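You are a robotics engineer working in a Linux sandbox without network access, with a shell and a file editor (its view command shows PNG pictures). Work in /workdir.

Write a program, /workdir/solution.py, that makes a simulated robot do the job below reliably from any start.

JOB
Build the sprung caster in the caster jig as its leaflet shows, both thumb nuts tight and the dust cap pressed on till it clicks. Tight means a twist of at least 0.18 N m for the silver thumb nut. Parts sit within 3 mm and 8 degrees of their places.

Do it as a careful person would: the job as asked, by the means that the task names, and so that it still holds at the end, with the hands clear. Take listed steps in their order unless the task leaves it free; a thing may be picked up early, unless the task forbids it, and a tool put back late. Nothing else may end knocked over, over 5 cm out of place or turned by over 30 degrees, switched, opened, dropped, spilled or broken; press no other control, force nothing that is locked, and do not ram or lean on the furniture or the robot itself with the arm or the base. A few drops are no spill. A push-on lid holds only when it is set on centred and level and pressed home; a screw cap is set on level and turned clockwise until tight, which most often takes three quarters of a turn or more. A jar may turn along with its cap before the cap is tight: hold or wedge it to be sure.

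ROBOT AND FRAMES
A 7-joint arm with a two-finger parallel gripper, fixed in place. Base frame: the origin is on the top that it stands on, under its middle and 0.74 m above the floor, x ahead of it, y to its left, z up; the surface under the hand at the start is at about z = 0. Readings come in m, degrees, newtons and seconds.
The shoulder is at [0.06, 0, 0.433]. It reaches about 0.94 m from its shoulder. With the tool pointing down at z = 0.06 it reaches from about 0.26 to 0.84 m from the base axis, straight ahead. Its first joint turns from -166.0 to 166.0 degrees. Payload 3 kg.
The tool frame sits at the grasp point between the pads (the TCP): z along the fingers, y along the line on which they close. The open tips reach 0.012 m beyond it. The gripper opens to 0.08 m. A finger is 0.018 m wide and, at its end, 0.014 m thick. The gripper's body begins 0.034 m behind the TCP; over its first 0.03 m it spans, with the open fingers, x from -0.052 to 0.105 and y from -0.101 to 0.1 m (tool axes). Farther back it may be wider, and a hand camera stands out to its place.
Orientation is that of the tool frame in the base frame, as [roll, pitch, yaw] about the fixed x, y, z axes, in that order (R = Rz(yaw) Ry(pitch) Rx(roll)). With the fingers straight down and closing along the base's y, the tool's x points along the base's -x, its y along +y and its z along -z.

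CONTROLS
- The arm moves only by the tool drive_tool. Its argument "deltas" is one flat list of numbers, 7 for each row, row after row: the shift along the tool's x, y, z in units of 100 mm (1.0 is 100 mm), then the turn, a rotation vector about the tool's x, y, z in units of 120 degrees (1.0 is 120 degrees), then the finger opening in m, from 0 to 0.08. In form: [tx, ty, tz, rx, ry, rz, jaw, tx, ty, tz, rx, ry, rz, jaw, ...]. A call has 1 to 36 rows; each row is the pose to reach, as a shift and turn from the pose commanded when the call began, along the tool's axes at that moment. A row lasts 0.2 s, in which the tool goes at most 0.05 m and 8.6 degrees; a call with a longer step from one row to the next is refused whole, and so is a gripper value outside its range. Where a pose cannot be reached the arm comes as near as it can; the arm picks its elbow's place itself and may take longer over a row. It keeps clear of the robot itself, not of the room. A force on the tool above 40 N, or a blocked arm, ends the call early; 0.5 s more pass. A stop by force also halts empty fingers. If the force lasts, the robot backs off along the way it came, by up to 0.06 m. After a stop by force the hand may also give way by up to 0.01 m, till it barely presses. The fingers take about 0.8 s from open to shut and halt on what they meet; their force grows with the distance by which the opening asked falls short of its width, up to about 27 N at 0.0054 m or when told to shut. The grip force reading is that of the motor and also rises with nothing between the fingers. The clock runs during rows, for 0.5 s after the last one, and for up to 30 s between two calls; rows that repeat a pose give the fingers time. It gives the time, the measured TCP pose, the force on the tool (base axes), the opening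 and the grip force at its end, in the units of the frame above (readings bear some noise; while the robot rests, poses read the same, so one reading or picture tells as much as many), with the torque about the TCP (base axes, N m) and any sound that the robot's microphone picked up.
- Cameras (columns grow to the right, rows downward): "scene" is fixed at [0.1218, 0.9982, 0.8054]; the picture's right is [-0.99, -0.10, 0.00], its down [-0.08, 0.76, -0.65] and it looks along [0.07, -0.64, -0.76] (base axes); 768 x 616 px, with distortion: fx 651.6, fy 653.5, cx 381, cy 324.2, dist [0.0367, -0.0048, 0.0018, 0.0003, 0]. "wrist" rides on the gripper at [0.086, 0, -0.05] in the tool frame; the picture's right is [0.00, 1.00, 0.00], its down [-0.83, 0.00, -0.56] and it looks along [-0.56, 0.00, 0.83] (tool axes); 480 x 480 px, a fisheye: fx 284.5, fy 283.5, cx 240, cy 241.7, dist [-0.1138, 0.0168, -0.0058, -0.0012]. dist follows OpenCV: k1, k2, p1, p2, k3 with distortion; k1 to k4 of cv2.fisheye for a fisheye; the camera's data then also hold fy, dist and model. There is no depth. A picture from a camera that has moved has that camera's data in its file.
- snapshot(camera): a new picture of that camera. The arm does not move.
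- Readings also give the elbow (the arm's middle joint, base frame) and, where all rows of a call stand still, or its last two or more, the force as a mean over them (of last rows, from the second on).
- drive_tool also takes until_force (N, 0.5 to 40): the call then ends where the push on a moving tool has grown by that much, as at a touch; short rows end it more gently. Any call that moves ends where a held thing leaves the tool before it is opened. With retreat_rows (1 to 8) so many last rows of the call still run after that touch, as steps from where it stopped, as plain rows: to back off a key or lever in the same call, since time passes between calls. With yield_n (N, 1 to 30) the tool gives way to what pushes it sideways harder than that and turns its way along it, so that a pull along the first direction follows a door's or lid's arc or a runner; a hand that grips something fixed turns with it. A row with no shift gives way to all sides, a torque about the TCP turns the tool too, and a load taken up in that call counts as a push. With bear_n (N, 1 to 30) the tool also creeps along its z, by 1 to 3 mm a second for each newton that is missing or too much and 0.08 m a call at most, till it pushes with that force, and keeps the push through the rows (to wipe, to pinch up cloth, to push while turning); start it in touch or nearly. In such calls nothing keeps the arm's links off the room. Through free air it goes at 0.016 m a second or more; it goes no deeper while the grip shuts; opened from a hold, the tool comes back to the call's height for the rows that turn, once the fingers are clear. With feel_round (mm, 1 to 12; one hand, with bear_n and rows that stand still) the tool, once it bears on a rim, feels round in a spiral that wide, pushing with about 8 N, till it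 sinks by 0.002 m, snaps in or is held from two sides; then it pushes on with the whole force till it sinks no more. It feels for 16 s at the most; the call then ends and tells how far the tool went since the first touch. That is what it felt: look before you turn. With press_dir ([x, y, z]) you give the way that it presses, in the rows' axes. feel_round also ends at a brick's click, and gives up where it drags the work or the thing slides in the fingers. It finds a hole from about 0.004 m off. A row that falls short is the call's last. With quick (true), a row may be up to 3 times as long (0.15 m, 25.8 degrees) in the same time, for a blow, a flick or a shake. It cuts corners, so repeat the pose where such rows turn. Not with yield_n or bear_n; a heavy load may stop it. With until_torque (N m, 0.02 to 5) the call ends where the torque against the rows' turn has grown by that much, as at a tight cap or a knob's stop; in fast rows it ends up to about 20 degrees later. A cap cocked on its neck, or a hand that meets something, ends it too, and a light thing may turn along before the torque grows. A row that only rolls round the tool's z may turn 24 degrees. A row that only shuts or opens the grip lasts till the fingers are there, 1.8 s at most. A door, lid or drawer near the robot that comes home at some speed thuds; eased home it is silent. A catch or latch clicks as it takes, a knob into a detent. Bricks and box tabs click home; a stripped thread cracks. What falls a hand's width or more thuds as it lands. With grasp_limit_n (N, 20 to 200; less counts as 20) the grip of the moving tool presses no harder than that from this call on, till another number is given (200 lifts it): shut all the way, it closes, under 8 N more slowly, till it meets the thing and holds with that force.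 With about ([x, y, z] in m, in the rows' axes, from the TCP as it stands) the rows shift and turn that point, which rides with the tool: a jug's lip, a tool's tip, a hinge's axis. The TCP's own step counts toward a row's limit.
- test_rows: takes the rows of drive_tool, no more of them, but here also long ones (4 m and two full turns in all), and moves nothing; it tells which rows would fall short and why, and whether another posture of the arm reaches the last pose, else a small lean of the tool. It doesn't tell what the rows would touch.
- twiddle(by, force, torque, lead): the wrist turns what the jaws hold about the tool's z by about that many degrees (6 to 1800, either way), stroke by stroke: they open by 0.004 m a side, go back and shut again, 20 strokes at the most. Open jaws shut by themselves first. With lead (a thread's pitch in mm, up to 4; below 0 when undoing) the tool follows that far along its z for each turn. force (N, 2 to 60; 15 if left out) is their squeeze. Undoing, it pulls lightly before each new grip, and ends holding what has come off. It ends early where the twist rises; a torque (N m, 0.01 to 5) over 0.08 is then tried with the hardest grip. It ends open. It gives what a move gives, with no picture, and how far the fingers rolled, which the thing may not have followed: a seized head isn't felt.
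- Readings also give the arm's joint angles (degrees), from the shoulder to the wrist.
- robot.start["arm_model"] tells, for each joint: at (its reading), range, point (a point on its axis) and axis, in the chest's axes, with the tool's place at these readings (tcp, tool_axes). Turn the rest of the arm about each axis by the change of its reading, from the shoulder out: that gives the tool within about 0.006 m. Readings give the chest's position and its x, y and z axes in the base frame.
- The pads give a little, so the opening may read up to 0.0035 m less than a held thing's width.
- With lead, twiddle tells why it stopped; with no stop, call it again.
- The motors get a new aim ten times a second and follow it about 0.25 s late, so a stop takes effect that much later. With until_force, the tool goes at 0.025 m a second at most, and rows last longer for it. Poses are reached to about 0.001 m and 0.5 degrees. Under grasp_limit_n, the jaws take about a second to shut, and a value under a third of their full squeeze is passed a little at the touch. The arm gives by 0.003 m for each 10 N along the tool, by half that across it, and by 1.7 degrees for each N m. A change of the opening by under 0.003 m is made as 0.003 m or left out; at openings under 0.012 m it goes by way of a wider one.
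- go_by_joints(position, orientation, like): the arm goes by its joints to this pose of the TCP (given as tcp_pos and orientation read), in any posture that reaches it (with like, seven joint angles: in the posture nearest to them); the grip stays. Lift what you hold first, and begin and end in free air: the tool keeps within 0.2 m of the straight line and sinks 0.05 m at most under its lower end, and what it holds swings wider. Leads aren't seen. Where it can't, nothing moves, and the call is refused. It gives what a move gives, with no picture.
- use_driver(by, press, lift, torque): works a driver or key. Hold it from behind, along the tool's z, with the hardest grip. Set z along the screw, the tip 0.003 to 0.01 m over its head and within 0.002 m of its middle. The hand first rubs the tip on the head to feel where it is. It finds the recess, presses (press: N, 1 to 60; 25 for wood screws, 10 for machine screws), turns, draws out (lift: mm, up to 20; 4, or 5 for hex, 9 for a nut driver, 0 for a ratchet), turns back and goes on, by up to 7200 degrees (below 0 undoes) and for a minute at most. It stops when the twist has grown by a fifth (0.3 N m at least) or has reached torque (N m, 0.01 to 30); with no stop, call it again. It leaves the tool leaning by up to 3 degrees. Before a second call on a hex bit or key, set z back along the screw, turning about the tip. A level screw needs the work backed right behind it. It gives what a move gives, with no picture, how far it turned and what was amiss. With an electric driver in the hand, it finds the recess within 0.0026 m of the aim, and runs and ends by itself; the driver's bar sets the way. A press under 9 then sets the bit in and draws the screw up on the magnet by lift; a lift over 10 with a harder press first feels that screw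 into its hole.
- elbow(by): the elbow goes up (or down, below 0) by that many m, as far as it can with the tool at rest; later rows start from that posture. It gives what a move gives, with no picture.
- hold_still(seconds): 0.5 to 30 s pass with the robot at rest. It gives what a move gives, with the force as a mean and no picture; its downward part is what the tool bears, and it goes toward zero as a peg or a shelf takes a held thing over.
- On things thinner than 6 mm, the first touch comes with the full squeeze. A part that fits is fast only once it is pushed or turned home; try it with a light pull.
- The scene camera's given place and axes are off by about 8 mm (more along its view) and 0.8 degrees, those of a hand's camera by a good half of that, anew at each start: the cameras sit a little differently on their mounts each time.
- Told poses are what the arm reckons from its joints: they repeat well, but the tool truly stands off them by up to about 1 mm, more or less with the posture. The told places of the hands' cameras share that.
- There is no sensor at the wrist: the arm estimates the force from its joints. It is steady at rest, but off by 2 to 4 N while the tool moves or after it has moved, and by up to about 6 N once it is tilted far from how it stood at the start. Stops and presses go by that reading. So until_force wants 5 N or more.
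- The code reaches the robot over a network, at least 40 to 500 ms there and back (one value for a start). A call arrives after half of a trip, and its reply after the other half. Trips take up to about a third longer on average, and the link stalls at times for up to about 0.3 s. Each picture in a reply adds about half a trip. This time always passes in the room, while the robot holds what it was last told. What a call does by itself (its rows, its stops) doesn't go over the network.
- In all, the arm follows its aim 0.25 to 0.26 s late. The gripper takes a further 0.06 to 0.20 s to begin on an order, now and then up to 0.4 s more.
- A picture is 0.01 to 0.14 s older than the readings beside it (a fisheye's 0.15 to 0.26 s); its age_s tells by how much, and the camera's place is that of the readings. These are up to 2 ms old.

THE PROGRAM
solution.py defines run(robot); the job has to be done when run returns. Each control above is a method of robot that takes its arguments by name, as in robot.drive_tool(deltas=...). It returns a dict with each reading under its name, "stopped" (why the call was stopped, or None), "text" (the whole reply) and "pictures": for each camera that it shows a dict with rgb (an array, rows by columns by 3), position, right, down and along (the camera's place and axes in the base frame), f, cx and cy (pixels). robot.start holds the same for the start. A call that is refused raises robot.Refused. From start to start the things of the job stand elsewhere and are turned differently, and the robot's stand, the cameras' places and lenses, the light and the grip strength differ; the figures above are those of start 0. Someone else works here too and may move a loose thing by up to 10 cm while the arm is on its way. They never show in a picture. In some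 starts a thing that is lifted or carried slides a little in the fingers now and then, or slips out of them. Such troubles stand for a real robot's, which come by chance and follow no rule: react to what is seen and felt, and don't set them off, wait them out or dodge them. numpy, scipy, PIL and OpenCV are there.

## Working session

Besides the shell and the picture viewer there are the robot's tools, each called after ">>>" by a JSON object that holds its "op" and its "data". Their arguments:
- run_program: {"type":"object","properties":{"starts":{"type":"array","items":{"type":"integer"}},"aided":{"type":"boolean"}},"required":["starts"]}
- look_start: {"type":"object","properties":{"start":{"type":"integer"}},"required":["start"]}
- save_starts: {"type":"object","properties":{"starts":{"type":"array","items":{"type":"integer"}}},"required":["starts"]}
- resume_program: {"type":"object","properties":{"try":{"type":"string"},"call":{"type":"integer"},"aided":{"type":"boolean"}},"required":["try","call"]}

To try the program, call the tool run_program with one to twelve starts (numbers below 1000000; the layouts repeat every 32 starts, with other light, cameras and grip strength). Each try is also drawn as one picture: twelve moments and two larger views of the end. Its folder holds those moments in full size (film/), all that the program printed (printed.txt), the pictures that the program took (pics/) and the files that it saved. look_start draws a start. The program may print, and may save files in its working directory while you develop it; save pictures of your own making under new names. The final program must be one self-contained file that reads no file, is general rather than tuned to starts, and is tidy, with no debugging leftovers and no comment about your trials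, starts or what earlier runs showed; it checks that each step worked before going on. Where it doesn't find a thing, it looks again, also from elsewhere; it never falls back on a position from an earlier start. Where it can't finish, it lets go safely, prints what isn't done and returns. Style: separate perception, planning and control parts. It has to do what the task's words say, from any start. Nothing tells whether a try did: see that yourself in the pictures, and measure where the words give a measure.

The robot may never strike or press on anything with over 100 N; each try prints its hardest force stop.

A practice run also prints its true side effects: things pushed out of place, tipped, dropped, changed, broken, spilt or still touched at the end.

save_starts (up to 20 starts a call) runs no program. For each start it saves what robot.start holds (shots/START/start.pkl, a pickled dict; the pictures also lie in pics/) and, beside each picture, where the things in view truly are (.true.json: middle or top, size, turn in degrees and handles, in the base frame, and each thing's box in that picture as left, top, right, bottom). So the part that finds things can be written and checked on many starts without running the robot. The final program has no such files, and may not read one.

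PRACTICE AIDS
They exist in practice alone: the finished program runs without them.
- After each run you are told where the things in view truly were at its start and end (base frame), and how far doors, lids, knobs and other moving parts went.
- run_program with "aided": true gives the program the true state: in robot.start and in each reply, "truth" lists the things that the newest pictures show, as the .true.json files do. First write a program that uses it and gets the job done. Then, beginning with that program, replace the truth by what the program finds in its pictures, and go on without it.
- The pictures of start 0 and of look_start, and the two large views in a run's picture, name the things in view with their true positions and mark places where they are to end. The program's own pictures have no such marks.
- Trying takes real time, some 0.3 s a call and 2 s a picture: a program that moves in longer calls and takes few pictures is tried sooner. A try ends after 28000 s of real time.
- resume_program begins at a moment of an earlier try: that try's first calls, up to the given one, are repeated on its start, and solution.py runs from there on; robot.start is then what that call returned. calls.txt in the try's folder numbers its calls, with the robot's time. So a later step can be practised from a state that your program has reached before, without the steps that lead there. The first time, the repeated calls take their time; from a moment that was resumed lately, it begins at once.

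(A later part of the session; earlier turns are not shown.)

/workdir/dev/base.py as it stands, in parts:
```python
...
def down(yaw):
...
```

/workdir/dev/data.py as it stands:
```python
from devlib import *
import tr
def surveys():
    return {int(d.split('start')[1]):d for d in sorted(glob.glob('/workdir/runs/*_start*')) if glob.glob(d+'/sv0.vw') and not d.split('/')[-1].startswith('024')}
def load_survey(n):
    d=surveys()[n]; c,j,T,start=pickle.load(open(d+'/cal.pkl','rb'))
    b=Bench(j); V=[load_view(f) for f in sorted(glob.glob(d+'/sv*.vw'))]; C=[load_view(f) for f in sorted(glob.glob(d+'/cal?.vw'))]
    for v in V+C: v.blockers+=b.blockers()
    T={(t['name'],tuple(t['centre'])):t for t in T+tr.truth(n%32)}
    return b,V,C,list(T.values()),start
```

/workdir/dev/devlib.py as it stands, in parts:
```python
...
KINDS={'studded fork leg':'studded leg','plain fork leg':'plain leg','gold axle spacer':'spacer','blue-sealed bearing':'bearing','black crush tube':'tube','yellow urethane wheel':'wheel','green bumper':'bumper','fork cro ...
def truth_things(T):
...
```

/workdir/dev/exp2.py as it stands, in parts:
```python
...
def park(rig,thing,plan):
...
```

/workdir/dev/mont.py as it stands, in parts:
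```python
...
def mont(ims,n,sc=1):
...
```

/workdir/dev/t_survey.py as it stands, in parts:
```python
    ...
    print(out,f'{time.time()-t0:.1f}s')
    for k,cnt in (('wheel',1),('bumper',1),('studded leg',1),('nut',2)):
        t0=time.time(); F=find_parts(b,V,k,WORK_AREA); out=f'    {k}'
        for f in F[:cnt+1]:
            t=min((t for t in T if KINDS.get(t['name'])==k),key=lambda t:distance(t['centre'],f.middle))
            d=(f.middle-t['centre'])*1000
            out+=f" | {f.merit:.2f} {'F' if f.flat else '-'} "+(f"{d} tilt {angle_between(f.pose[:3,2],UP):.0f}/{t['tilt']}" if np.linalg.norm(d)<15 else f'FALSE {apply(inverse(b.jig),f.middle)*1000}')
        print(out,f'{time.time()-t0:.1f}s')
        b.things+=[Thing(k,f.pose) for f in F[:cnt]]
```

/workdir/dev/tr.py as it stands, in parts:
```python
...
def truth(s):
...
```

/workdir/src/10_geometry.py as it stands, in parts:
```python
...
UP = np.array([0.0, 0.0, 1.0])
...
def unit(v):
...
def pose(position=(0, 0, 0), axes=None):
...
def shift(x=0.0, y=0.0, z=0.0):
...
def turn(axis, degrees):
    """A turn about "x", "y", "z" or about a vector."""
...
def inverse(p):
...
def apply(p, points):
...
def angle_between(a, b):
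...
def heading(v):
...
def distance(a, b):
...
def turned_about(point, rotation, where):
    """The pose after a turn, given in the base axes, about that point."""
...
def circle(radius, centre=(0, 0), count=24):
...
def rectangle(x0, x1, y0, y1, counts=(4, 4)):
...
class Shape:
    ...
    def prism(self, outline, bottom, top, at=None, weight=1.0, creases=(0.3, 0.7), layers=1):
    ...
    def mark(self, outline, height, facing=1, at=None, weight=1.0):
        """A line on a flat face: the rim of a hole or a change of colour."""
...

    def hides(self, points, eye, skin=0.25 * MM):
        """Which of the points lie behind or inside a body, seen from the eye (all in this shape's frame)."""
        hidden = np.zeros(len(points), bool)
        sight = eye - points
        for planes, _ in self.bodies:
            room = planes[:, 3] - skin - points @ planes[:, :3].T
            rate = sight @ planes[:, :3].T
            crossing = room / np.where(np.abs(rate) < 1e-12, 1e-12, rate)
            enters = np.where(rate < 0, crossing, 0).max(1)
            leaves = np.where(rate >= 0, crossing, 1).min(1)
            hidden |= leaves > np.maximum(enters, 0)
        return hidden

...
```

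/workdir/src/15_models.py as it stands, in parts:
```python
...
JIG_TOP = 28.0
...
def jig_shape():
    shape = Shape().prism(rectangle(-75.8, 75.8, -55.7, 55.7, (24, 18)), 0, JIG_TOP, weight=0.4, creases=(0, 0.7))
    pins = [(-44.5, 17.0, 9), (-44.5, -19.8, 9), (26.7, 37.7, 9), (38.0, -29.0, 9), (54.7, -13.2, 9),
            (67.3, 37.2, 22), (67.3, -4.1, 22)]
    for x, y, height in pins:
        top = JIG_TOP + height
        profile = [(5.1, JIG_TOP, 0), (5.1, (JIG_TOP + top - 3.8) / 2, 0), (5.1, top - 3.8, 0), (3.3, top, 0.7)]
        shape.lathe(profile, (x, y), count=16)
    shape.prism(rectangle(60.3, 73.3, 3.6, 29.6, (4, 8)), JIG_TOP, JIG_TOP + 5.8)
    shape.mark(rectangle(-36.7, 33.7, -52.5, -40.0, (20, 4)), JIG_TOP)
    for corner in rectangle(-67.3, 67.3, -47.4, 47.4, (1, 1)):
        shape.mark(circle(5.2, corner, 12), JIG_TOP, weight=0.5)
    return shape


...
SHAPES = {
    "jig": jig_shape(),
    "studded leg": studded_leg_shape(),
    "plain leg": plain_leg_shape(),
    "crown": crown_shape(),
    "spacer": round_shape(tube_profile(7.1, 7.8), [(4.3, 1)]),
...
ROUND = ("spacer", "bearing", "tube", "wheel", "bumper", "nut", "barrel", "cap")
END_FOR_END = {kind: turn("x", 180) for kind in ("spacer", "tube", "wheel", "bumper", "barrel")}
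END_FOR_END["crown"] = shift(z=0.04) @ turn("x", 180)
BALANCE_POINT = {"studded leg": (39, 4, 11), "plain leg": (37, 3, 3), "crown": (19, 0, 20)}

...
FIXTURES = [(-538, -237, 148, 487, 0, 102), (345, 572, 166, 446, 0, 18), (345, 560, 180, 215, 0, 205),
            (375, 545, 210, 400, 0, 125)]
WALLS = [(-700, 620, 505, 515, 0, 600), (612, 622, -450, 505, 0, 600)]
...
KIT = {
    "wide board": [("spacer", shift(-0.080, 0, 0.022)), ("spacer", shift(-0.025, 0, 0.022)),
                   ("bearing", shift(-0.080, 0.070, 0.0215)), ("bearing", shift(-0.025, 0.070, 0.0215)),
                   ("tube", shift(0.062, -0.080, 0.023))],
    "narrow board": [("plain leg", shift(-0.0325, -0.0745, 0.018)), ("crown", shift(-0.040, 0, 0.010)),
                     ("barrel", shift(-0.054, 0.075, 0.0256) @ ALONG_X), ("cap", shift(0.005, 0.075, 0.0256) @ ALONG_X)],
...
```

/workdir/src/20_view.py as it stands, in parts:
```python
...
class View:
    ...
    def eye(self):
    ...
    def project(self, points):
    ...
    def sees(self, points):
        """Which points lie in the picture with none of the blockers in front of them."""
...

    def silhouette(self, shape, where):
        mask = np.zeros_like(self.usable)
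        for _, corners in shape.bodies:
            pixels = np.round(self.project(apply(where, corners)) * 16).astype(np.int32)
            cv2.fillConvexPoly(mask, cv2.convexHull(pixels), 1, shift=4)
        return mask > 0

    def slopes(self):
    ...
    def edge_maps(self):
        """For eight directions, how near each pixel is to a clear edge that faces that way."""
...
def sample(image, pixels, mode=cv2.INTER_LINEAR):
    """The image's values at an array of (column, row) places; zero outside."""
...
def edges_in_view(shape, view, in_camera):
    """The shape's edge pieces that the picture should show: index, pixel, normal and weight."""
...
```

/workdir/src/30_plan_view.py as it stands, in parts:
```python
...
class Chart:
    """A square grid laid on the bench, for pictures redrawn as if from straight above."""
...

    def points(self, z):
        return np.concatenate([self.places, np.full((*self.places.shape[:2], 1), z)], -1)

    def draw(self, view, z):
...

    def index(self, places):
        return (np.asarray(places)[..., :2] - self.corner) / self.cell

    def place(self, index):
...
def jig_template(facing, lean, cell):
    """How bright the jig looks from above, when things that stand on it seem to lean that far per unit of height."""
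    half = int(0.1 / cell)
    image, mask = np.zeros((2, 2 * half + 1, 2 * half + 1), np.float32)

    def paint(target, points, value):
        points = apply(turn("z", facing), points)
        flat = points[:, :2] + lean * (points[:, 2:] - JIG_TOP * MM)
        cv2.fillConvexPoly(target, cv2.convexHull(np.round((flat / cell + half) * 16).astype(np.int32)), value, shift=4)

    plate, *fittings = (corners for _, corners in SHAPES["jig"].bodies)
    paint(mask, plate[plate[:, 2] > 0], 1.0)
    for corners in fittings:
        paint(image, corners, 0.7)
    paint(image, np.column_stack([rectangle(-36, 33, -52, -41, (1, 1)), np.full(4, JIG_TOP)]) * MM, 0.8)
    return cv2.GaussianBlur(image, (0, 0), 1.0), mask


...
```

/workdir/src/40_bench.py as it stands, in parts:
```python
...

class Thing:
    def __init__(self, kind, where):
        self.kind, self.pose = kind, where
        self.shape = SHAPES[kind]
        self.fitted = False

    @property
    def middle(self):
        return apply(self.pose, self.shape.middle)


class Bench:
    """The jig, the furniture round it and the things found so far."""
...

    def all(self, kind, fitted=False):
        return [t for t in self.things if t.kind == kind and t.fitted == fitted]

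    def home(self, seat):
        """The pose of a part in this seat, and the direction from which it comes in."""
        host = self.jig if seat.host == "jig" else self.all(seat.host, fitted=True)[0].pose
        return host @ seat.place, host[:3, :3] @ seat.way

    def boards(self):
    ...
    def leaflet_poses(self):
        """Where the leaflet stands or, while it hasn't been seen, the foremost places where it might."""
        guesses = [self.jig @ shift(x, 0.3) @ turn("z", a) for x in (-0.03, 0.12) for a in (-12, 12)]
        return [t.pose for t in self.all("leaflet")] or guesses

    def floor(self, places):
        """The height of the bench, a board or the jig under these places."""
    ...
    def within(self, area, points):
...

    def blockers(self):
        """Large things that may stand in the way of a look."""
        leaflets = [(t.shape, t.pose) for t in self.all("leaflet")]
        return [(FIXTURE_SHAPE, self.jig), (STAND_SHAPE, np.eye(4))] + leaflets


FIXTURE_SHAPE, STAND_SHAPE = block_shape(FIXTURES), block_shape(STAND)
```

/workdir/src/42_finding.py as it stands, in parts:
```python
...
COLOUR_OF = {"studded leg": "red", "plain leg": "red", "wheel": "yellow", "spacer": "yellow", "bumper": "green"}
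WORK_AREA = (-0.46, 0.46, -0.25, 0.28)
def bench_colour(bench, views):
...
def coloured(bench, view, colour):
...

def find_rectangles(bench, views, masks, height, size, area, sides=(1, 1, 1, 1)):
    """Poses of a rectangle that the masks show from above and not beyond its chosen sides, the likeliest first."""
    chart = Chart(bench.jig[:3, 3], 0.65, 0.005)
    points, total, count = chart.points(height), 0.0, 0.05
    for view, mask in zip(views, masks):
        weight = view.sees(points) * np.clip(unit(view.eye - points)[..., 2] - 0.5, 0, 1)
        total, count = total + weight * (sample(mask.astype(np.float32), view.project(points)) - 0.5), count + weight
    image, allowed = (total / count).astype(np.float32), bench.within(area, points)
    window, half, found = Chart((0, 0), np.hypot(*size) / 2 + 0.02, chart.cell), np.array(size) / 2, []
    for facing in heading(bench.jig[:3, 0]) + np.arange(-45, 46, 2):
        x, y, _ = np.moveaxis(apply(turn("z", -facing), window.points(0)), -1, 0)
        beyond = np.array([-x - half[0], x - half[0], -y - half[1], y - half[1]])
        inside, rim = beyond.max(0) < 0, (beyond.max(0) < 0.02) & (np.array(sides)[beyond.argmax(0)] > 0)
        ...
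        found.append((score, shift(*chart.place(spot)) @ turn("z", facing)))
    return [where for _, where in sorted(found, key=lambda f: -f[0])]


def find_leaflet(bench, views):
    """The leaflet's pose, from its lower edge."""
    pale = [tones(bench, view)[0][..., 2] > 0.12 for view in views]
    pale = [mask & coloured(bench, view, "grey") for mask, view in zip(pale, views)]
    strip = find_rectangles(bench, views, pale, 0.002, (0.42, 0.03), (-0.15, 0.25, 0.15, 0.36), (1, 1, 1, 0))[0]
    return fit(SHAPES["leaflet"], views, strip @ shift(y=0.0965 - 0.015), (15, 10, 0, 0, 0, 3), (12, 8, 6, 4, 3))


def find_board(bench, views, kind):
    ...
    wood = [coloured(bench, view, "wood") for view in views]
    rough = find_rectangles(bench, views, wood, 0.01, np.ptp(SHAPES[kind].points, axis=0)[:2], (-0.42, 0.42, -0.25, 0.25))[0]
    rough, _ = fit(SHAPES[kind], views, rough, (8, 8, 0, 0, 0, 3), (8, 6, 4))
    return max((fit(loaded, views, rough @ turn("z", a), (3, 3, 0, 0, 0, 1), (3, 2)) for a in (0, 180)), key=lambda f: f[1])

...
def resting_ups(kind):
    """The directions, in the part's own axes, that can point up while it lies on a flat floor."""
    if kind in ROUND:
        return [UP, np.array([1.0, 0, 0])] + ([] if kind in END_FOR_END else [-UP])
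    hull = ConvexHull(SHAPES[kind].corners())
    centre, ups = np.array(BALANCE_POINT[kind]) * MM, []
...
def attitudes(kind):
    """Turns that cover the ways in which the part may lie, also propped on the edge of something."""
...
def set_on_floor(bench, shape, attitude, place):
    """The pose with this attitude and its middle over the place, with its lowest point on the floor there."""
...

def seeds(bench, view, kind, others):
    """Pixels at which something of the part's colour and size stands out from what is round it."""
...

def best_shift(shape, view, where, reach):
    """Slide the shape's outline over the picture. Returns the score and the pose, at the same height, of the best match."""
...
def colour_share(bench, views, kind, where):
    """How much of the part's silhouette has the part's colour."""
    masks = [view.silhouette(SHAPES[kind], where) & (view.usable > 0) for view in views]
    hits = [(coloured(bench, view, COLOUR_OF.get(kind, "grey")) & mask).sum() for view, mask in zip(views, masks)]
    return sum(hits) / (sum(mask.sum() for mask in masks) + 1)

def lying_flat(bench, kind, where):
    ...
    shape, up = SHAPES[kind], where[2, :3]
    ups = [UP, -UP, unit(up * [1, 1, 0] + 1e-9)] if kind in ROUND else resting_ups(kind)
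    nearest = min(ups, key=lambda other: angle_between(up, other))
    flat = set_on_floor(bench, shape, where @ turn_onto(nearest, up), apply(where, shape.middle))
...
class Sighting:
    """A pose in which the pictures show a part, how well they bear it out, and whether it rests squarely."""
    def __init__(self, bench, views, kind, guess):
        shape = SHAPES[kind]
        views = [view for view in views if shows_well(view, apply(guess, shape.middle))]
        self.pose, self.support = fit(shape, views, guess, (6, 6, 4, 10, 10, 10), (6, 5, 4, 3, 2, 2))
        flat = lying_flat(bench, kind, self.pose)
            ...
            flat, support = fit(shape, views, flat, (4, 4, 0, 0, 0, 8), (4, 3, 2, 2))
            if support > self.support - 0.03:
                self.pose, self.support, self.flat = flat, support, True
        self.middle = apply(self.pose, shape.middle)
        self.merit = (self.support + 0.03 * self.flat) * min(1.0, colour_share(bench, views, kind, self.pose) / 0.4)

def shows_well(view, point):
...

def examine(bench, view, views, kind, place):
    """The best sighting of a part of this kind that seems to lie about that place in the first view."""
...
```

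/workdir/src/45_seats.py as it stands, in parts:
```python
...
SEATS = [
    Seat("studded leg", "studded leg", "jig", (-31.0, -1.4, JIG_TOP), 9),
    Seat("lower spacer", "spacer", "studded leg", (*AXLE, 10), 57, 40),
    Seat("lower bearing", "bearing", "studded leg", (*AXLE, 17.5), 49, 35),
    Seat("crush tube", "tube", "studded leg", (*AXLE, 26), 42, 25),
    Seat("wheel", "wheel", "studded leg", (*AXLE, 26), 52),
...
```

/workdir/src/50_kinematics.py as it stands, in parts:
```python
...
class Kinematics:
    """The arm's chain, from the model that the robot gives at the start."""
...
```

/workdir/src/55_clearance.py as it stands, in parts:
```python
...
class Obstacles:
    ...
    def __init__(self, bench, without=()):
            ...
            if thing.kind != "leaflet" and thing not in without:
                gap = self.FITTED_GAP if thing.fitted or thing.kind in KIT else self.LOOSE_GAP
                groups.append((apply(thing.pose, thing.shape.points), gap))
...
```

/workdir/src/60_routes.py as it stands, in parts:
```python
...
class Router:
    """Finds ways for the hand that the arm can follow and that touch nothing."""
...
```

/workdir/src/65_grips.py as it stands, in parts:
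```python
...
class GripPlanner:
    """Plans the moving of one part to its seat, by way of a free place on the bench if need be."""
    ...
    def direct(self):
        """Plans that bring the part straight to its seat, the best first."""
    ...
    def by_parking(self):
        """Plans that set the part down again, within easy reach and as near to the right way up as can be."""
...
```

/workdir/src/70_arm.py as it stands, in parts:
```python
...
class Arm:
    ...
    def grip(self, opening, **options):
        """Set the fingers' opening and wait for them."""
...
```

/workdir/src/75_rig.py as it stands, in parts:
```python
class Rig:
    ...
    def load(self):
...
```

View /workdir/dev/v.png

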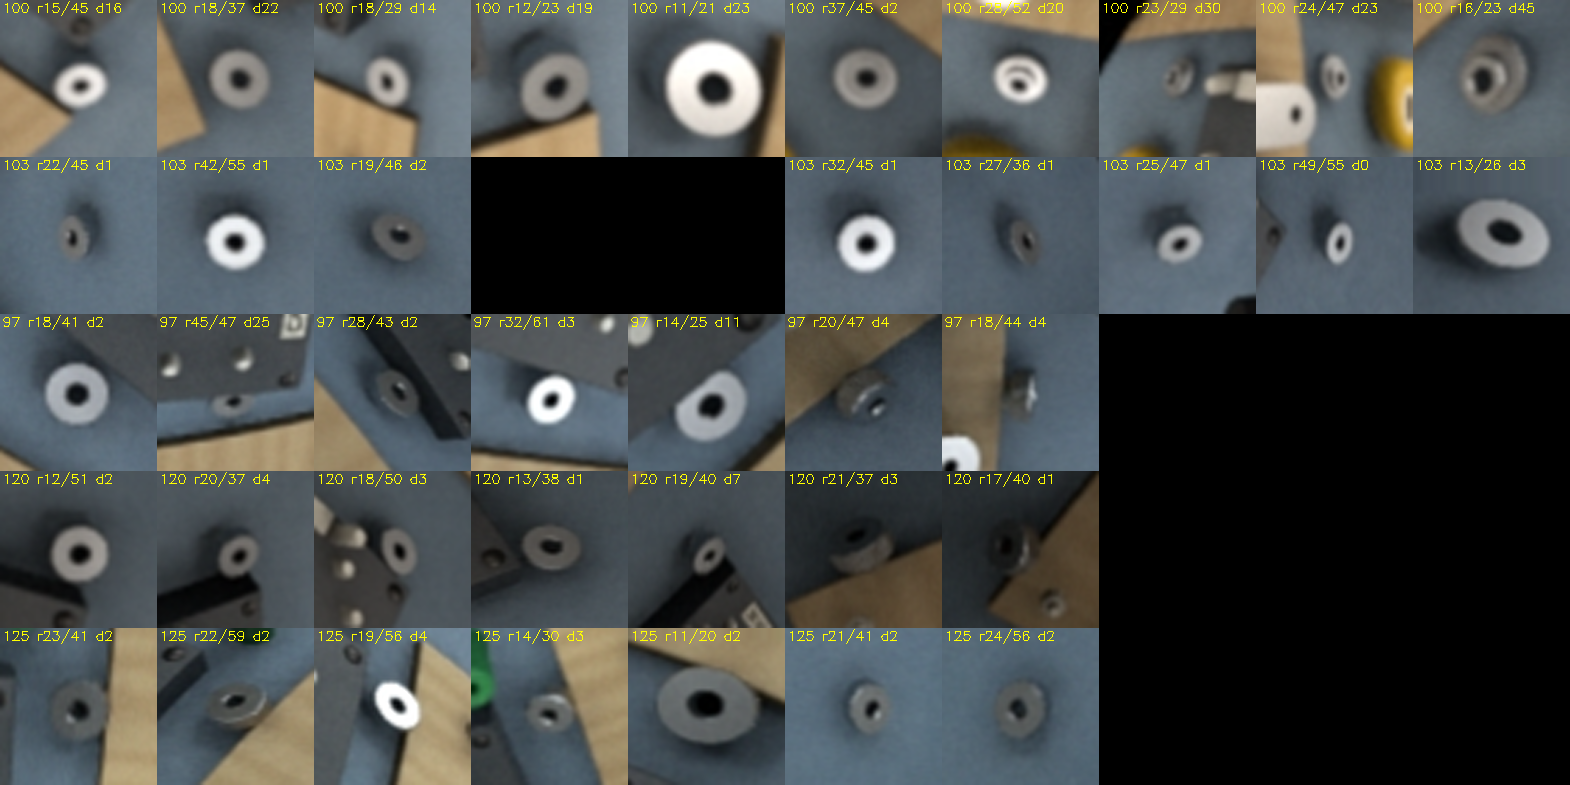

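```bash
cd /workdir; python3 - <<'E'
p='/workdir/src/15_models.py'; s=open(p).read()
s=s.replace("    shape.mark(rectangle(-36.7, 33.7, -52.5, -40.0, (20, 4)), JIG_TOP)\n","    shape.prism(rectangle(-36.7, 33.7, -52.5, -40.0, (20, 4)), JIG_TOP - 0.1, JIG_TOP, weight=0.7, creases=(0, 1))\n")
open(p,'w').write(s)
p='/workdir/src/30_plan_view.py'; s=open(p).read()
s=s.replace("    paint(image, np.column_stack([rectangle(-36, 33, -52, -41, (1, 1)), np.full(4, JIG_TOP)]) * MM, 0.8)\n","")
s=s.replace("paint(image, corners, 0.7)","paint(image, corners, 1.0)")
s=s.replace('''    def points(self, z):
        return np.concatenate([self.places, np.full((*self.places.shape[:2], 1), z)], -1)
''','''    def points(self, z):
        return np.dstack([self.places, np.broadcast_to(z, self.places.shape[:2])])
''')
s=s.replace('''    def index(self, places):
        return (np.asarray(places)[..., :2] - self.corner) / self.cell
''','''    def merge(self, views, images, z):
        """The mean of one image for each view; a view counts the more, the steeper it looks down."""
        points, total, count = self.points(z), 0.0, 0.05
        for view, image in zip(views, images):
            weight = view.sees(points) * np.clip(unit(view.eye - points)[..., 2] - 0.55, 0, 1)
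            total, count = total + weight * sample(image.astype(np.float32), view.project(points)), count + weight
        return (total / count).astype(np.float32)
''')
open(p,'w').write(s)
p='/workdir/src/20_view.py'; s=open(p).read()
s=s.replace('''    def silhouette(self, shape, where):
        mask = np.zeros_like(self.usable)
        for _, corners in shape.bodies:''','''    def silhouette(self, shape, where, first_body=0):
        mask = np.zeros_like(self.usable)
        for _, corners in shape.bodies[first_body:]:''')
s=s.replace("        return mask > 0\n","        return mask\n")
open(p,'w').write(s)

p='/workdir/src/42_finding.py'; s=open(p).read()
s=s.replace('''    points, total, count = chart.points(height), 0.0, 0.05
    for view, mask in zip(views, masks):
        weight = view.sees(points) * np.clip(unit(view.eye - points)[..., 2] - 0.5, 0, 1)
        total, count = total + weight * (sample(mask.astype(np.float32), view.project(points)) - 0.5), count + weight
    image, allowed = (total / count).astype(np.float32), bench.within(area, points)
''','''    image, allowed = chart.merge(views, [mask - 0.5 for mask in masks], height), bench.within(area, chart.points(0))
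''')
s=s.replace("def find_rectangles(","def find_rectangle(").replace('"""Poses of a rectangle that the masks show from above and not beyond its chosen sides, the likeliest first."""','"""The pose of a rectangle that the masks fill, and that they do not overstep at its chosen sides."""')
s=s.replace("    return [where for _, where in sorted(found, key=lambda f: -f[0])]\n","    return max(found, key=lambda f: f[0])[1]\n")
s=s.replace("find_rectangles(bench, views, pale, 0.002, (0.42, 0.03), (-0.15, 0.25, 0.15, 0.36), (1, 1, 1, 0))[0]","find_rectangle(bench, views, pale, 0.002, (0.42, 0.03), (-0.15, 0.25, 0.15, 0.36), (1, 1, 1, 0))")
s=s.replace('''    rough = find_rectangles(bench, views, wood, 0.01, np.ptp(SHAPES[kind].points, axis=0)[:2], (-0.42, 0.42, -0.25, 0.25))[0]
''','''    for other in bench.boards():
        if other.kind != kind:
            wood = [mask > view.silhouette(other.shape, other.pose) for mask, view in zip(wood, views)]
    rough = find_rectangle(bench, views, wood, 0.01, np.ptp(SHAPES[kind].points, axis=0)[:2], (-0.42, 0.42, -0.25, 0.25))
''')
i=s.index("def seeds("); j=s.index("def best_shift")
s=s[:i]+'''def signs_of(bench, view, kind, sought):
    """Where the picture has this kind's colour or, if it has none to speak of, edges; known things are left out."""
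    known = np.zeros_like(view.usable)
    for shape, where, is_floor in bench.scenery(sought):
        known |= view.silhouette(shape, where, first_body=is_floor)
        if is_floor:
            index, pixel, _, _ = edges_in_view(shape, view, inverse(view.pose) @ where)
            ends = view.project(apply(where, shape.points[index, None] + shape.spans[index, None] * [[-0.5], [0.5]]))
            cv2.polylines(known, ends.round().astype(np.int32), False, 1)
    signs = coloured(bench, view, COLOUR_OF[kind]) if kind in COLOUR_OF else np.clip(view.edge_maps().max(0) - 0.15, 0, 1)
    return signs * (cv2.dilate(known | (view.usable == 0), np.ones((7, 7))) == 0)


def likely_places(bench, views, kind, area, sought=None):
    """Points at which a part of this kind may lie, the likeliest first."""
    x0, x1, y0, y1 = area
    chart = Chart(apply(bench.jig, [(x0 + x1) / 2, (y0 + y1) / 2, 0]), np.hypot(x1 - x0, y1 - y0) / 2, 0.004)
    heights = bench.floor(chart.places) + 0.01
    size = min(SHAPES[kind].radius, 0.03) / chart.cell
    merged = chart.merge(views, [signs_of(bench, view, kind, sought) for view in views], heights)
    merged = cv2.GaussianBlur(merged * bench.within(area, chart.points(0)), (0, 0), size / 2)
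    peaks = (merged == ndimage.maximum_filter(merged, int(2 * size) + 1)) & (merged > 0.03)
    return chart.points(heights)[peaks][np.argsort(-merged[peaks])], np.sort(merged[peaks])[::-1]


'''+s[j:]
s=s.replace('''    masks = [view.silhouette(SHAPES[kind], where) & (view.usable > 0) for view in views]
    hits = [(coloured(bench, view, COLOUR_OF.get(kind, "grey")) & mask).sum() for view, mask in zip(views, masks)]
''','''    masks = [view.silhouette(SHAPES[kind], where) & view.usable for view in views]
    colours = [COLOUR_OF[kind]] if kind in COLOUR_OF else ["grey", "bench"]
    hits = [(coloured(bench, view, colour) & mask).sum() for view, mask in zip(views, masks) for colour in colours]
''')
i=s.index("def examine(")
s=s[:i]+'''def match_attitudes(bench, view, kind, place):
    """The poses about that place whose outlines suit one picture best."""
    shape = SHAPES[kind]
    reach = int(np.clip(0.7 * shape.radius * view.focal[0] / distance(view.eye, place), 5, 30))
    matches = [best_shift(shape, view, set_on_floor(bench, shape, attitude, place), reach) for attitude in attitudes(kind)]
    matches = sorted(matches, key=lambda match: -match[0])[:3]
    if kind not in ROUND:
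        tilts = [turn((np.cos(a), np.sin(a), 0), 7 * k) for k in (1, 2, 3) for a in np.arange(6 * k) * np.pi / 3 / k]
        middle = apply(matches[0][1], shape.middle)
        tilted = [best_shift(shape, view, turned_about(middle, tilt, matches[0][1]), reach // 2) for tilt in tilts]
        matches = matches[:2] + sorted(tilted, key=lambda match: -match[0])[:2]
    return [where for score, where in matches if score > 0.15]


def examine(bench, views, kind, place):
    """The best sighting of a part of this kind about that place, or None."""
    views = sorted((view for view in views if shows_well(view, place)), key=lambda view: distance(view.eye, place))[:3]
    guesses = [where for view in views[:2] for where in match_attitudes(bench, view, kind, place)]
    return max((Sighting(bench, views, kind, where) for where in guesses), key=lambda s: s.merit, default=None)
'''
s=s.replace("        views = [view for view in views if shows_well(view, apply(guess, shape.middle))]\n","")
open(p,'w').write(s)
p='/workdir/src/40_bench.py'; s=open(p).read()
s=s.replace('''    def blockers(self):''','''    def scenery(self, without=None):
        """The shape and pose of all that is known, and whether parts may lie on top of it."""
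        things = [(t.shape, t.pose, t.kind in KIT) for t in self.things if t is not without]
        return things + [(SHAPES["jig"], self.jig, True), (FIXTURE_SHAPE, self.jig, False), (STAND_SHAPE, np.eye(4), False)]

    def blockers(self):''')
open(p,'w').write(s)
p='/workdir/dev/t_survey.py'; s=open(p).read()
i=s.index("    for k,cnt in")
s=s[:i]+'''    for k,cnt in (('wheel',1),('bumper',1),('studded leg',1),('nut',2)):
        t0=time.time(); P,W=likely_places(b,V,k,WORK_AREA); out=f'    {k} {len(P)}'
        for j,(p,w) in enumerate(zip(P[:cnt+(2 if k=='nut' else 0)],W)):
            f=examine(b,V,k,p); m=p if f is None else f.middle
            t=min((t for t in T if KINDS.get(t['name'])==k),key=lambda t:distance(t['centre'],m))
            d=(m-t['centre'])*1000
            out+=f" | {w:.2f} "+("None " if f is None else f"{f.merit:.2f}{'F' if f.flat else '-'} ")+(f"{d}"+(f" t{angle_between(f.pose[:3,2],UP):.0f}/{t['tilt']}" if f else '') if np.linalg.norm(d)<15 else f'FALSE {(apply(inverse(b.jig),m)[:2]*1000).round()}')
            if j<cnt and f is not None: b.things.append(Thing(k,f.pose))
        if k=='nut' or f is None or f.merit<.6 or 'FALSE' in out or np.linalg.norm(d)>3.5: print(out,f'{time.time()-t0:.0f}s')
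'''
open(p,'w').write(s)
E
cd dev; (python3 t_survey.py 100 101 103 109 110 114 117 > /tmp/a.txt 2>&1 &  python3 t_survey.py 118 120 122 125 126 97 > /tmp/b.txt 2>&1; wait); cat /tmp/a.txt /tmp/b.txt
```

```text
100: leaflet [0.9 0.1] -0.1 0.74 | wide [-1.  -0.4] -0.0 0.67 | narr [-0.9 -0.4] -0.1 0.67 5.4s
    nut 23 | 0.58 0.68- [-0.4  0.9 -4.9] t12/180 | 0.57 0.65- [-0.4  0.1 -0.9] t3/0 | 0.25 0.25- FALSE [-461.    8.] | 0.24 0.31- FALSE [-455.   77.] 5s
101: leaflet [ 3.9 -0.9] -0.0 0.63 | wide [0.6 0.3] 0.4 0.69 | narr [ 0.3 -1.5] -0.5 0.68 4.4s
    nut 24 | 0.57 0.66- [ 0.4 -0.8 -2.4] t3/0 | 0.50 0.59- [ 0.5  0.9 -1.1] t6/0 | 0.29 0.30- FALSE [-466.  -82.] | 0.24 0.39- FALSE [-458.   -8.] 3s
103: leaflet [3.  1.8] 0.7 0.55 | wide [-1.1  1.9] 0.1 0.62 | narr [-0.6  0.5] 0.2 0.61 5.1s
    nut 30 | 0.64 0.61- [-0.5  1.9 -1.6] t3/0 | 0.57 0.55- [-0.6  0.8 -1.2] t2/0 | 0.22 0.30- FALSE [-461.  -12.] | 0.21 0.24- FALSE [-461.   22.] 4s
109: leaflet [ 3.2 -1.1] 1.3 0.42 | wide [ 2.7 -0.2] -0.1 0.57 | narr [-0.1 -0.9] 0.2 0.62 2.9s
    studded leg 1 | 0.72 0.75- [ 4.  -0.5  0.5] t6/7 2s
    nut 44 | 0.66 0.67- [ 1.   1.3 -2.8] t11/0 | 0.62 0.76- [3.5 1.6 0.3] t24/0 | 0.21 0.18- FALSE [-468.    9.] | 0.20 0.41- FALSE [-461.  -25.] 2s
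110: leaflet [4.5 1.7] 0.3 0.66 | wide [ 1.1 -0.4] -0.2 0.71 | narr [ 1.2 -0.4] 0.1 0.67 4.2s
    nut 28 | 0.52 0.65- [ 1.7  0.1 -1.7] t5/0 | 0.33 0.71- [ 0.1 -0.7 -1. ] t3/0 | 0.20 0.00- FALSE [242. -76.] | 0.14 0.05- FALSE [219.   9.] 4s
114: leaflet [-0.3  3.9] 0.0 0.77 | wide [-0.6  0.3] 0.6 0.64 | narr [-0.4  0.2] 0.2 0.66 3.3s
    nut 36 | 0.64 0.72- [-0.7  0.8 -1.4] t3/0 | 0.51 0.74- [ 1.   0.1 -2.7] t9/0 | 0.24 0.31- FALSE [  79. -111.] | 0.16 0.51- FALSE [200. 273.] 4s
117: leaflet [0.7 1.4] 0.4 0.88 | wide [-2.2  0.5] 0.5 0.66 | narr [0.2 0.5] 0.5 0.69 3.1s
    nut 28 | 0.64 0.66- [-1.   0.4 -0.9] t3/0 | 0.24 0.73- [0.7 0.6 3.7] t17/0 | 0.21 0.31- FALSE [-461.  -25.] | 0.19 0.24- FALSE [-460.  108.] 3s
118: leaflet [0.1 2.4] -0.1 0.63 | wide [0.4 0.8] 0.1 0.68 | narr [ 0.6 -0.1] -0.1 0.69 5.6s
    nut 36 | 0.63 0.72- [-0.2  0.7 -1.8] t1/0 | 0.53 0.73- [ 1.3  0.3 -1.9] t9/0 | 0.17 0.00- FALSE [272. -65.] | 0.15 0.22- FALSE [-467.  118.] 6s
120: leaflet [ 2.  -0.8] -0.2 0.78 | wide [ 0.2 -1.1] 0.2 0.68 | narr [-0.7 -0.1] -0.3 0.66 5.6s
    nut 33 | 0.52 0.65- [ 0.1  0.6 -1.6] t2/0 | 0.35 0.71- [ 0.5 -1.3 -2.5] t52/53 | 0.32 0.35- FALSE [-458.   44.] | 0.32 0.30- FALSE [-461.   70.] 3s
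122: leaflet [-0.4  0.9] -0.4 0.73 | wide [-1.5 -1. ] 0.3 0.66 | narr [-1.3  0.5] 0.3 0.56 5.3s
    nut 28 | 0.58 0.65- [-1.8 -0.6 -1.4] t0/0 | 0.54 0.56- [-2.7 -1.1  3.3] t24/0 | 0.29 0.43- FALSE [-460.  -82.] | 0.17 0.33- FALSE [-459.   37.] 3s
125: leaflet [0.7 1.2] -0.0 0.68 | wide [-0.3  0.8] 0.0 0.71 | narr [-0.9  0.5] -0.0 0.68 4.7s
    nut 29 | 0.45 0.63- [-1.1  1.  -0.8] t3/0 | 0.36 0.58- [-1.5  0.9 -1.9] t9/17 | 0.28 0.40- FALSE [-460.  -79.] | 0.20 0.29- FALSE [-461.   42.] 3s
126: leaflet [-0.7  1.8] 0.3 0.76 | wide [-1.6  1.5] 0.4 0.62 | narr [-0.8  1.3] 0.6 0.64 4.8s
    nut 25 | 0.62 0.68- [-1.1  2.1 -1. ] t5/0 | 0.56 0.66- [-1.   2.3 -1.8] t3/0 | 0.24 0.31- FALSE [-461.  115.] | 0.22 0.29- FALSE [-459.  -38.] 4s
97: leaflet [ 0.2 -2.3] 0.2 0.61 | wide [ 1.1 -0.2] -0.6 0.64 | narr [-0.1  1. ] -0.4 0.70 5.4s
    nut 23 | 0.45 0.71- [ 0.4  0.3 -0.6] t6/0 | 0.39 0.55- [ 0.4 -0.5 -0.5] t104/54 | 0.25 0.35- FALSE [ 108. -138.] | 0.21 0.32- FALSE [-466.  -83.] 3s
```

```bash
cd /workdir
cd dev; python3 - <<'E'
from data import *
np.set_printoptions(precision=0)
for n in (100,110,117,120,126):
    b,V,C,T,_=load_survey(n)
    print(n,[(t['name'],apply(inverse(b.jig),t['centre'])*1000,t['size'],t['foot_top_z'][1]) for t in T if t['name'] not in KINDS])
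ims=[]
for n in (100,110,101,97):
    b,V,C,T,_=load_survey(n)
    X,Y=np.meshgrid(np.arange(-.75,.65,.002),np.arange(.4,-.3,-.002)); P=apply(b.jig,np.dstack([X,Y,0*X+.01]))
    tot=0;cnt=1e-6
    for v in V:
        w=v.sees(P)*np.clip(unit(v.eye-P)[...,2]-.4,0,1)**6; tot=tot+sample(v.rgb,v.project(P))*w[...,None]; cnt=cnt+w
    im=(tot/cnt[...,None]).astype(np.uint8)[:,:,::-1].copy()
    for x in range(25,700,50):
        for y in range(0,350,50): cv2.circle(im,(x,y),1,(0,255,0),-1)
    ims.append(im)
cv2.imwrite('v.png',mont(ims,2))
E
```

```text
100 [('orange toggle link', array([-532.,  -72.,   22.]), [0.062, 0.016, 0.007], 0.025), ('red ball grip', array([-500.,  103.,   37.]), [0.032, 0.03, 0.037], 0.055), ('grey brake cover', array([-532.,   -1.,   21.]), [0.082, 0.042, 0.006], 0.024)]
110 [('red ball grip', array([-501.,  103.,   37.]), [0.032, 0.03, 0.037], 0.055), ('grey brake cover', array([-532.,   -3.,   21.]), [0.082, 0.042, 0.006], 0.024)]
117 [('orange toggle link', array([-532.,  -69.,   22.]), [0.062, 0.016, 0.007], 0.025), ('grey brake cover', array([-532.,    1.,   21.]), [0.082, 0.042, 0.006], 0.024)]
120 [('orange toggle link', array([-532.,  -73.,   22.]), [0.062, 0.016, 0.007], 0.025)]
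126 [('orange toggle link', array([-531.,  -70.,   22.]), [0.062, 0.016, 0.007], 0.025), ('red ball grip', array([-498.,  105.,   37.]), [0.032, 0.03, 0.037], 0.055)]
```

View /workdir/dev/v.png

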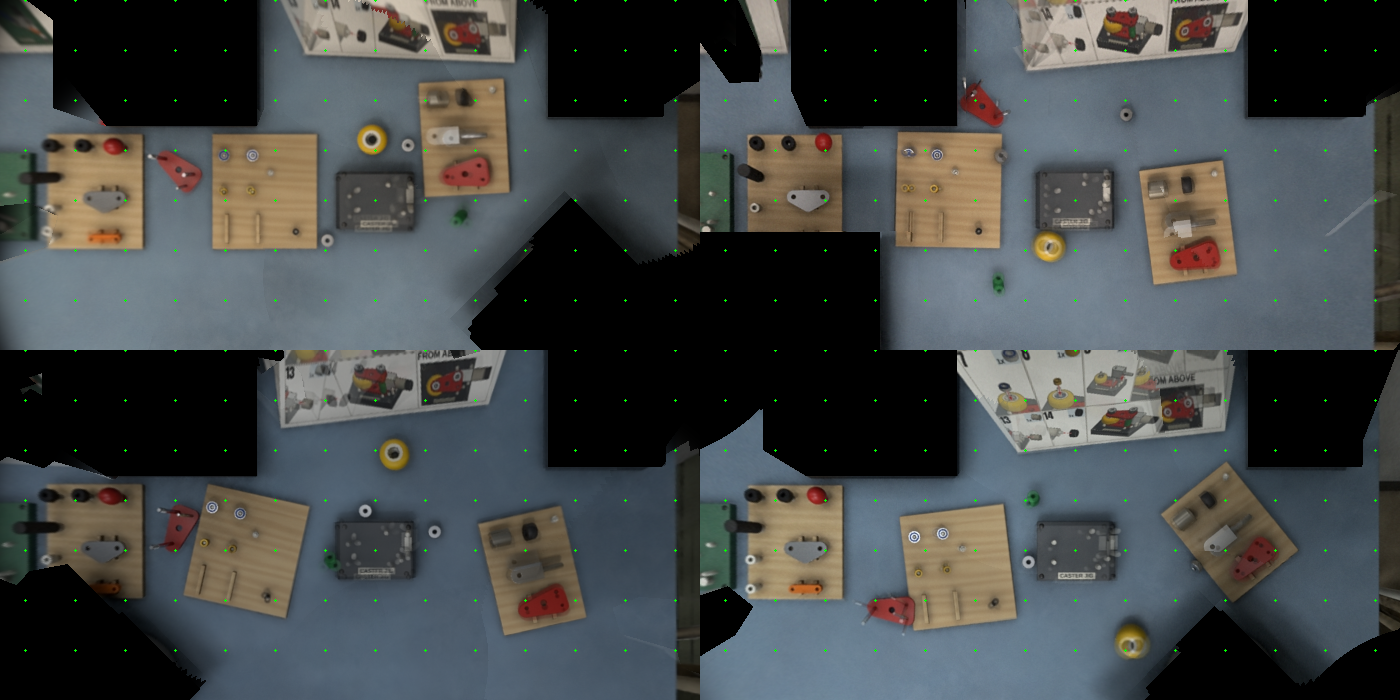

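```bash
cd /workdir; python3 - <<'E'
p='/workdir/src/15_models.py'; s=open(p).read()
s=s.replace('''            (375, 545, 210, 400, 0, 125)]''','''            (375, 545, 210, 400, 0, 125), (-656, -463, -99, 133, 0, 11), (-656, -488, -85, 125, 0, 26),
            (-520, -482, 85, 122, 0, 56), (-640, -560, 20, 125, 0, 75)]''')
s=s.replace('''BALANCE_POINT =''','''RESTING_TILTS = {kind: (0, 53, 90, 180) if kind == "nut" else (0, 90, 180) for kind in ROUND}
BALANCE_POINT =''')
open(p,'w').write(s)

p='/workdir/src/42_finding.py'; s=open(p).read()
s=s.replace("np.arange(-45, 46, 2)","np.arange(-90, 90, 3)")
s=s.replace('''    if kind in ROUND:
        return [UP, np.array([1.0, 0, 0])] + ([] if kind in END_FOR_END else [-UP])
    hull''','''    hull''')
s=s.replace('''"""The directions, in the part's own axes, that can point up while it lies on a flat floor."""''','''"""The directions, in its own axes, that can point up while a part that is not round lies on a flat floor."""''')
s=s.replace('''    ups = [UP, -UP, unit(up * [1, 1, 0] + 1e-9)] if kind in ROUND else resting_ups(kind)
''','''    ups = [apply(turn(np.cross(UP, up) + 1e-9, tilt), UP) for tilt in RESTING_TILTS[kind]] if kind in ROUND else resting_ups(kind)
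''')
s=s.replace("    return chart.points(heights)[peaks][np.argsort(-merged[peaks])], np.sort(merged[peaks])[::-1]\n","    return chart.points(heights)[peaks][np.argsort(-merged[peaks])]\n")
s=s.replace("(merged > 0.03)","(merged > 0.08)")
s=s.replace("def signs_of(bench, view, kind, sought):","def signs_of(bench, view, kind):").replace("bench.scenery(sought)","bench.scenery()").replace("def likely_places(bench, views, kind, area, sought=None):","def likely_places(bench, views, kind, area):").replace("signs_of(bench, view, kind, sought)","signs_of(bench, view, kind)")
s=s.replace('''            if support > self.support - 0.03:''','''            if support > self.support - 0.08:''').replace("(self.support + 0.03 * self.flat)","(self.support + 0.08 * self.flat)")
open(p,'w').write(s)

p='/workdir/src/40_bench.py'; s=open(p).read()
s=s.replace('''class Thing:
    def __init__(self, kind, where):
        self.kind, self.pose = kind, where
        self.shape = SHAPES[kind]
        self.fitted = False
''','''class Thing:
    """A thing on the bench. It is "steady" when it is known to rest squarely, on the floor or in its holder."""

    def __init__(self, kind, where, steady=True):
        self.kind, self.pose, self.steady = kind, where, steady
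        self.shape = SHAPES[kind]
        self.seat = None
''')
s=s.replace('''    def all(self, kind, fitted=False):
        return [t for t in self.things if t.kind == kind and t.fitted == fitted]

    def home(self, seat):
        """The pose of a part in this seat, and the direction from which it comes in."""
        host = self.jig if seat.host == "jig" else self.all(seat.host, fitted=True)[0].pose
        return host @ seat.place, host[:3, :3] @ seat.way
''','''    def loose(self, kind):
        return [t for t in self.things if t.kind == kind and t.seat is None]

    def fitted(self):
        return [t for t in self.things if t.seat is not None]

    def open_seats(self):
        return [seat for seat in SEATS if all(t.seat is not seat for t in self.things)]

    def pose_of(self, name):
        """The pose of the jig or of the part in the named seat; while that seat is empty, the pose that it will have."""
        if name == "jig":
            return self.jig
        seat = next(seat for seat in SEATS if seat.name == name)
        return next((t.pose for t in self.things if t.seat is seat), self.home(seat)[0])

    def home(self, seat):
        """The pose of a part in this seat, and the direction from which it comes in."""
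        host = self.pose_of(seat.host)
        return host @ seat.place, host[:3, :3] @ seat.way
''')
s=s.replace('self.all("leaflet")','self.loose("leaflet")')
s=s.replace('''    def scenery(self, without=None):''','''    def area_round(self, point, half_size):
        x, y, _ = apply(inverse(self.jig), point)
        return x - half_size, x + half_size, y - half_size, y + half_size

    def neighbours(self, point):
        """The shapes and poses of the things near the point, but for those that enclose it."""
        near = [(t.shape, t.pose) for t in self.things if t.kind != "leaflet"] + [(SHAPES["jig"], self.jig)]
        near = [(shape, where) for shape, where in near if distance(apply(where, shape.middle), point) < shape.radius + 0.1]
        return [(shape, where) for shape, where in near if not shape.contains(apply(inverse(where), point))]

    def scenery(self):''').replace("for t in self.things if t is not without]","for t in self.things]")
open(p,'w').write(s)

p='/workdir/src/10_geometry.py'; s=open(p).read()
s=s.replace('''    def hides(self''','''    def contains(self, point):
        return any((planes[:, :3] @ point <= planes[:, 3]).all() for planes, _ in self.bodies)

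    def hides(self''')
open(p,'w').write(s)
p='/workdir/src/55_clearance.py'; s=open(p).read()
s=s.replace("if thing.fitted or thing.kind in KIT","if thing.seat is not None or thing.kind in KIT")
open(p,'w').write(s)
p='/workdir/src/45_seats.py'; s=open(p).read()
open(p,'w').write(s)
p='/workdir/dev/t_survey.py'; s=open(p).read()
s=s.replace("P,W=likely_places(b,V,k,WORK_AREA);","P=likely_places(b,V,k,WORK_AREA); W=np.zeros(len(P));")
open(p,'w').write(s)
E
cat > dev/t_plan.py <<'E'
from data import *
import copy
Js=pickle.load(open('jigs.pkl','rb'))
def bench_for(s):
    start=pickle.load(open(f'/workdir/shots/{s}/start.pkl','rb'))
    n=[k for k in surveys() if k%32==s]
    if n:
        b,V,C,T,_=load_survey(n[0]); b.colour=bench_colour(b,V)
    else:
        J=Js[s]; b=Bench(shift(*J[:2,3])@turn('z',heading(J[:3,0]))); T=tr.truth(s); V=None
    b.things=truth_things(T)
    if V:
        for t in b.things:
            if t.kind in('wheel','bumper','studded leg','nut'):
                f=examine(b,V,t.kind,t.middle*[1,1,0]+[0,0,.02]); t.pose=f.pose
        if not b.loose('leaflet'): b.things.append(Thing('leaflet',find_leaflet(b,V)[0]))
    return b,Router(Kinematics(start))
for s in [int(a) for a in sys.argv[1:]]:
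    b,router=bench_for(s); out=[]; t0=time.time()
    for seat in SEATS:
        th=b.loose(seat.kind)[0]; note=''
        for k in range(4):
            P=GripPlanner(router,b,th,seat); d=P.direct()
            if d:
                g=d[0].grip
                if g.style[1] or note or d[0].short>.02: out.append(f'{seat.name}:{note}p{g.style[1]}'+(f' s{d[0].short*1000:.0f}' if d[0].short>.02 else ''))
                break
            p=next(P.by_parking(),None)
            if p is None: out.append(f'{seat.name}:{note}**NONE** at {th.middle.round(3)}'); break
            th.pose=p.target; note+=f'park(p{p.grip.style[1]},t{angle_between(th.pose[:3,2],UP):.0f})'
        else: out.append(f'{seat.name}:{note}**LOOP**')
        th.pose=b.home(seat)[0]; th.seat=seat
    print(s,'; '.join(out),f'{time.time()-t0:.0f}s',flush=True)
E
cd dev; (python3 t_plan.py $(seq 0 15) > /tmp/a.txt 2>&1 &  python3 t_plan.py $(seq 16 31) > /tmp/b.txt 2>&1; wait); cat /tmp/a.txt /tmp/b.txt
```

```text
0 lower bearing:p-10; crown:p-10; plain leg:park(p30,t10)p-10; axle nut:**NONE** at [0.24  0.28  0.008]; barrel:p80; dust cap:p-90 33s
1 wheel:p40; crown:p-10; plain leg:p-10; axle nut:**NONE** at [0.454 0.094 0.007]; pivot nut:**NONE** at [ 0.21  -0.138  0.011]; barrel:p80; dust cap:p100 28s
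2 axle nut:**NONE** at [0.204 0.162 0.008]; barrel:p-90; dust cap:p-90 25s
3 bumper:p-10; axle nut:**NONE** at [0.845 0.291 0.008]; barrel:p80; dust cap:p-90 27s
4 lower bearing:p-10; bumper:p20; pivot nut:**NONE** at [0.434 0.029 0.002]; barrel:p80; dust cap:p100 40s
5 crown:park(p-10,t0)p0; plain leg:p-10; axle nut:**NONE** at [ 0.595 -0.094  0.007]; pivot nut:**NONE** at [ 0.663 -0.222  0.002]; barrel:p-90; dust cap:park(p-110,t90)p-90 41s
6 wheel:**NONE** at [ 0.66  -0.004  0.015]; bumper:**NONE** at [ 0.338 -0.013  0.02 ]; plain leg:p20; barrel:**NONE** at [ 0.418 -0.217  0.026]; dust cap:**NONE** at [ 0.375 -0.258  0.026] 33s
7 barrel:p80; dust cap:p100 18s
8 studded leg:**NONE** at [0.16  0.29  0.032]; crown:park(p-20,t0)p0; plain leg:p-20; barrel:p80; dust cap:park(p-120,t90)p-90 21s
9 bumper:p-10; barrel:**NONE** at [ 0.241 -0.389  0.026]; dust cap:**NONE** at [ 0.183 -0.392  0.026] 20s
10 pivot nut:park(p20,t0)p0; barrel:p80; dust cap:p100 23s
11 studded leg:p-20; bumper:p10; plain leg:**NONE** at [0.244 0.078 0.021]; barrel:p80; dust cap:**NONE** at [0.387 0.092 0.026] 35s
12 lower bearing:p-10; crown:**NONE** at [0.76  0.367 0.03 ]; barrel:**NONE** at [0.69  0.425 0.026]; dust cap:**NONE** at [0.747 0.441 0.026] 28s
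13 plain leg:p10; axle nut:park(p20,t0)p0; pivot nut:**NONE** at [0.291 0.058 0.005]; barrel:p80; dust cap:p-90 24s
14 studded leg:**NONE** at [0.322 0.462 0.032]; lower bearing:p-10; upper bearing:p-10; barrel:p-90; dust cap:p-90 19s
15 lower bearing:**NONE** at [0.168 0.371 0.022]; upper bearing:p-30; bumper:**NONE** at [0.359 0.47  0.02 ]; pivot nut:**NONE** at [0.687 0.468 0.008]; barrel:p-90; dust cap:p-90 32s
16 lower bearing:p30; upper bearing:p-30; crown:park(p10,t0)p0; plain leg:p40; pivot nut:park(p20,t0)p0; barrel:p80; dust cap:p90 35s
17 crown:park(p20,t0)p0; plain leg:**NONE** at [0.212 0.092 0.021]; axle nut:**NONE** at [0.403 0.758 0.008]; barrel:p80; dust cap:p90 22s
18 bumper:**NONE** at [0.411 0.606 0.009]; plain leg:**NONE** at [0.252 0.144 0.021]; pivot nut:park(p10,t0)p0; barrel:p80; dust cap:p90 27s
19 wheel:p30; bumper:**NONE** at [0.409 0.754 0.02 ]; plain leg:p10; barrel:**NONE** at [0.413 0.252 0.026]; dust cap:**NONE** at [0.424 0.195 0.026] 32s
20 lower bearing:p-20; plain leg:p10; barrel:p-90; dust cap:**NONE** at [ 0.339 -0.214  0.026] 28s
21 crown:park(p40,t0)p0; bumper:p-20; plain leg:**NONE** at [ 0.152 -0.149  0.021]; barrel:p-50; dust cap:p90 24s
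22 lower bearing:p-10; wheel:p10; pivot nut:**NONE** at [0.633 0.369 0.006]; barrel:p-70; dust cap:**NONE** at [0.86  0.277 0.026] 33s
23 lower bearing:p-20; upper bearing:p-20; crown:park(p20,t0)p0; plain leg:**NONE** at [ 0.22  -0.029  0.021]; barrel:p80; dust cap:p90 26s
24 wheel:p20; crown:park(p20,t0)p0; plain leg:**NONE** at [ 0.204 -0.099  0.021]; axle nut:**NONE** at [0.338 0.015 0.006]; pivot nut:**NONE** at [ 0.253 -0.264  0.01 ]; barrel:p80; dust cap:p90 20s
25 lower bearing:p-10; upper bearing:p-10; plain leg:p20; axle nut:park(p-10,t0)p0; barrel:p80; dust cap:p90 22s
26 studded leg:p10; lower spacer:p10; crown:park(p-10,t0)p0; bumper:park(p90,t30)p10; plain leg:**NONE** at [ 0.688 -0.444  0.021]; axle nut:**NONE** at [ 0.196 -0.056  0.007]; barrel:p-70; dust cap:**NONE** at [ 0.819 -0.384  0.026] 35s
27 crown:park(p20,t0)p0; plain leg:**NONE** at [0.194 0.11  0.021]; axle nut:**NONE** at [0.47  0.345 0.008]; barrel:p80; dust cap:p90 25s
28 barrel:p-90; dust cap:p100 16s
29 studded leg:p20; lower bearing:p-10; axle nut:**NONE** at [ 0.449 -0.116  0.008]; pivot nut:park(p-10,t0)p0; barrel:p-90; dust cap:p-90 32s
30 lower spacer:p-10; lower bearing:p-20; crown:park(p40,t0)p0; plain leg:**NONE** at [0.17  0.207 0.021]; axle nut:park(p-10,t0)p0; barrel:p80; dust cap:p90 36s
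31 lower bearing:p-10; upper bearing:p-10; plain leg:p20; axle nut:park(p-20,t0)p0; barrel:**NONE** at [ 0.388 -0.192  0.026]; dust cap:**NONE** at [ 0.342 -0.229  0.026] 27s
```

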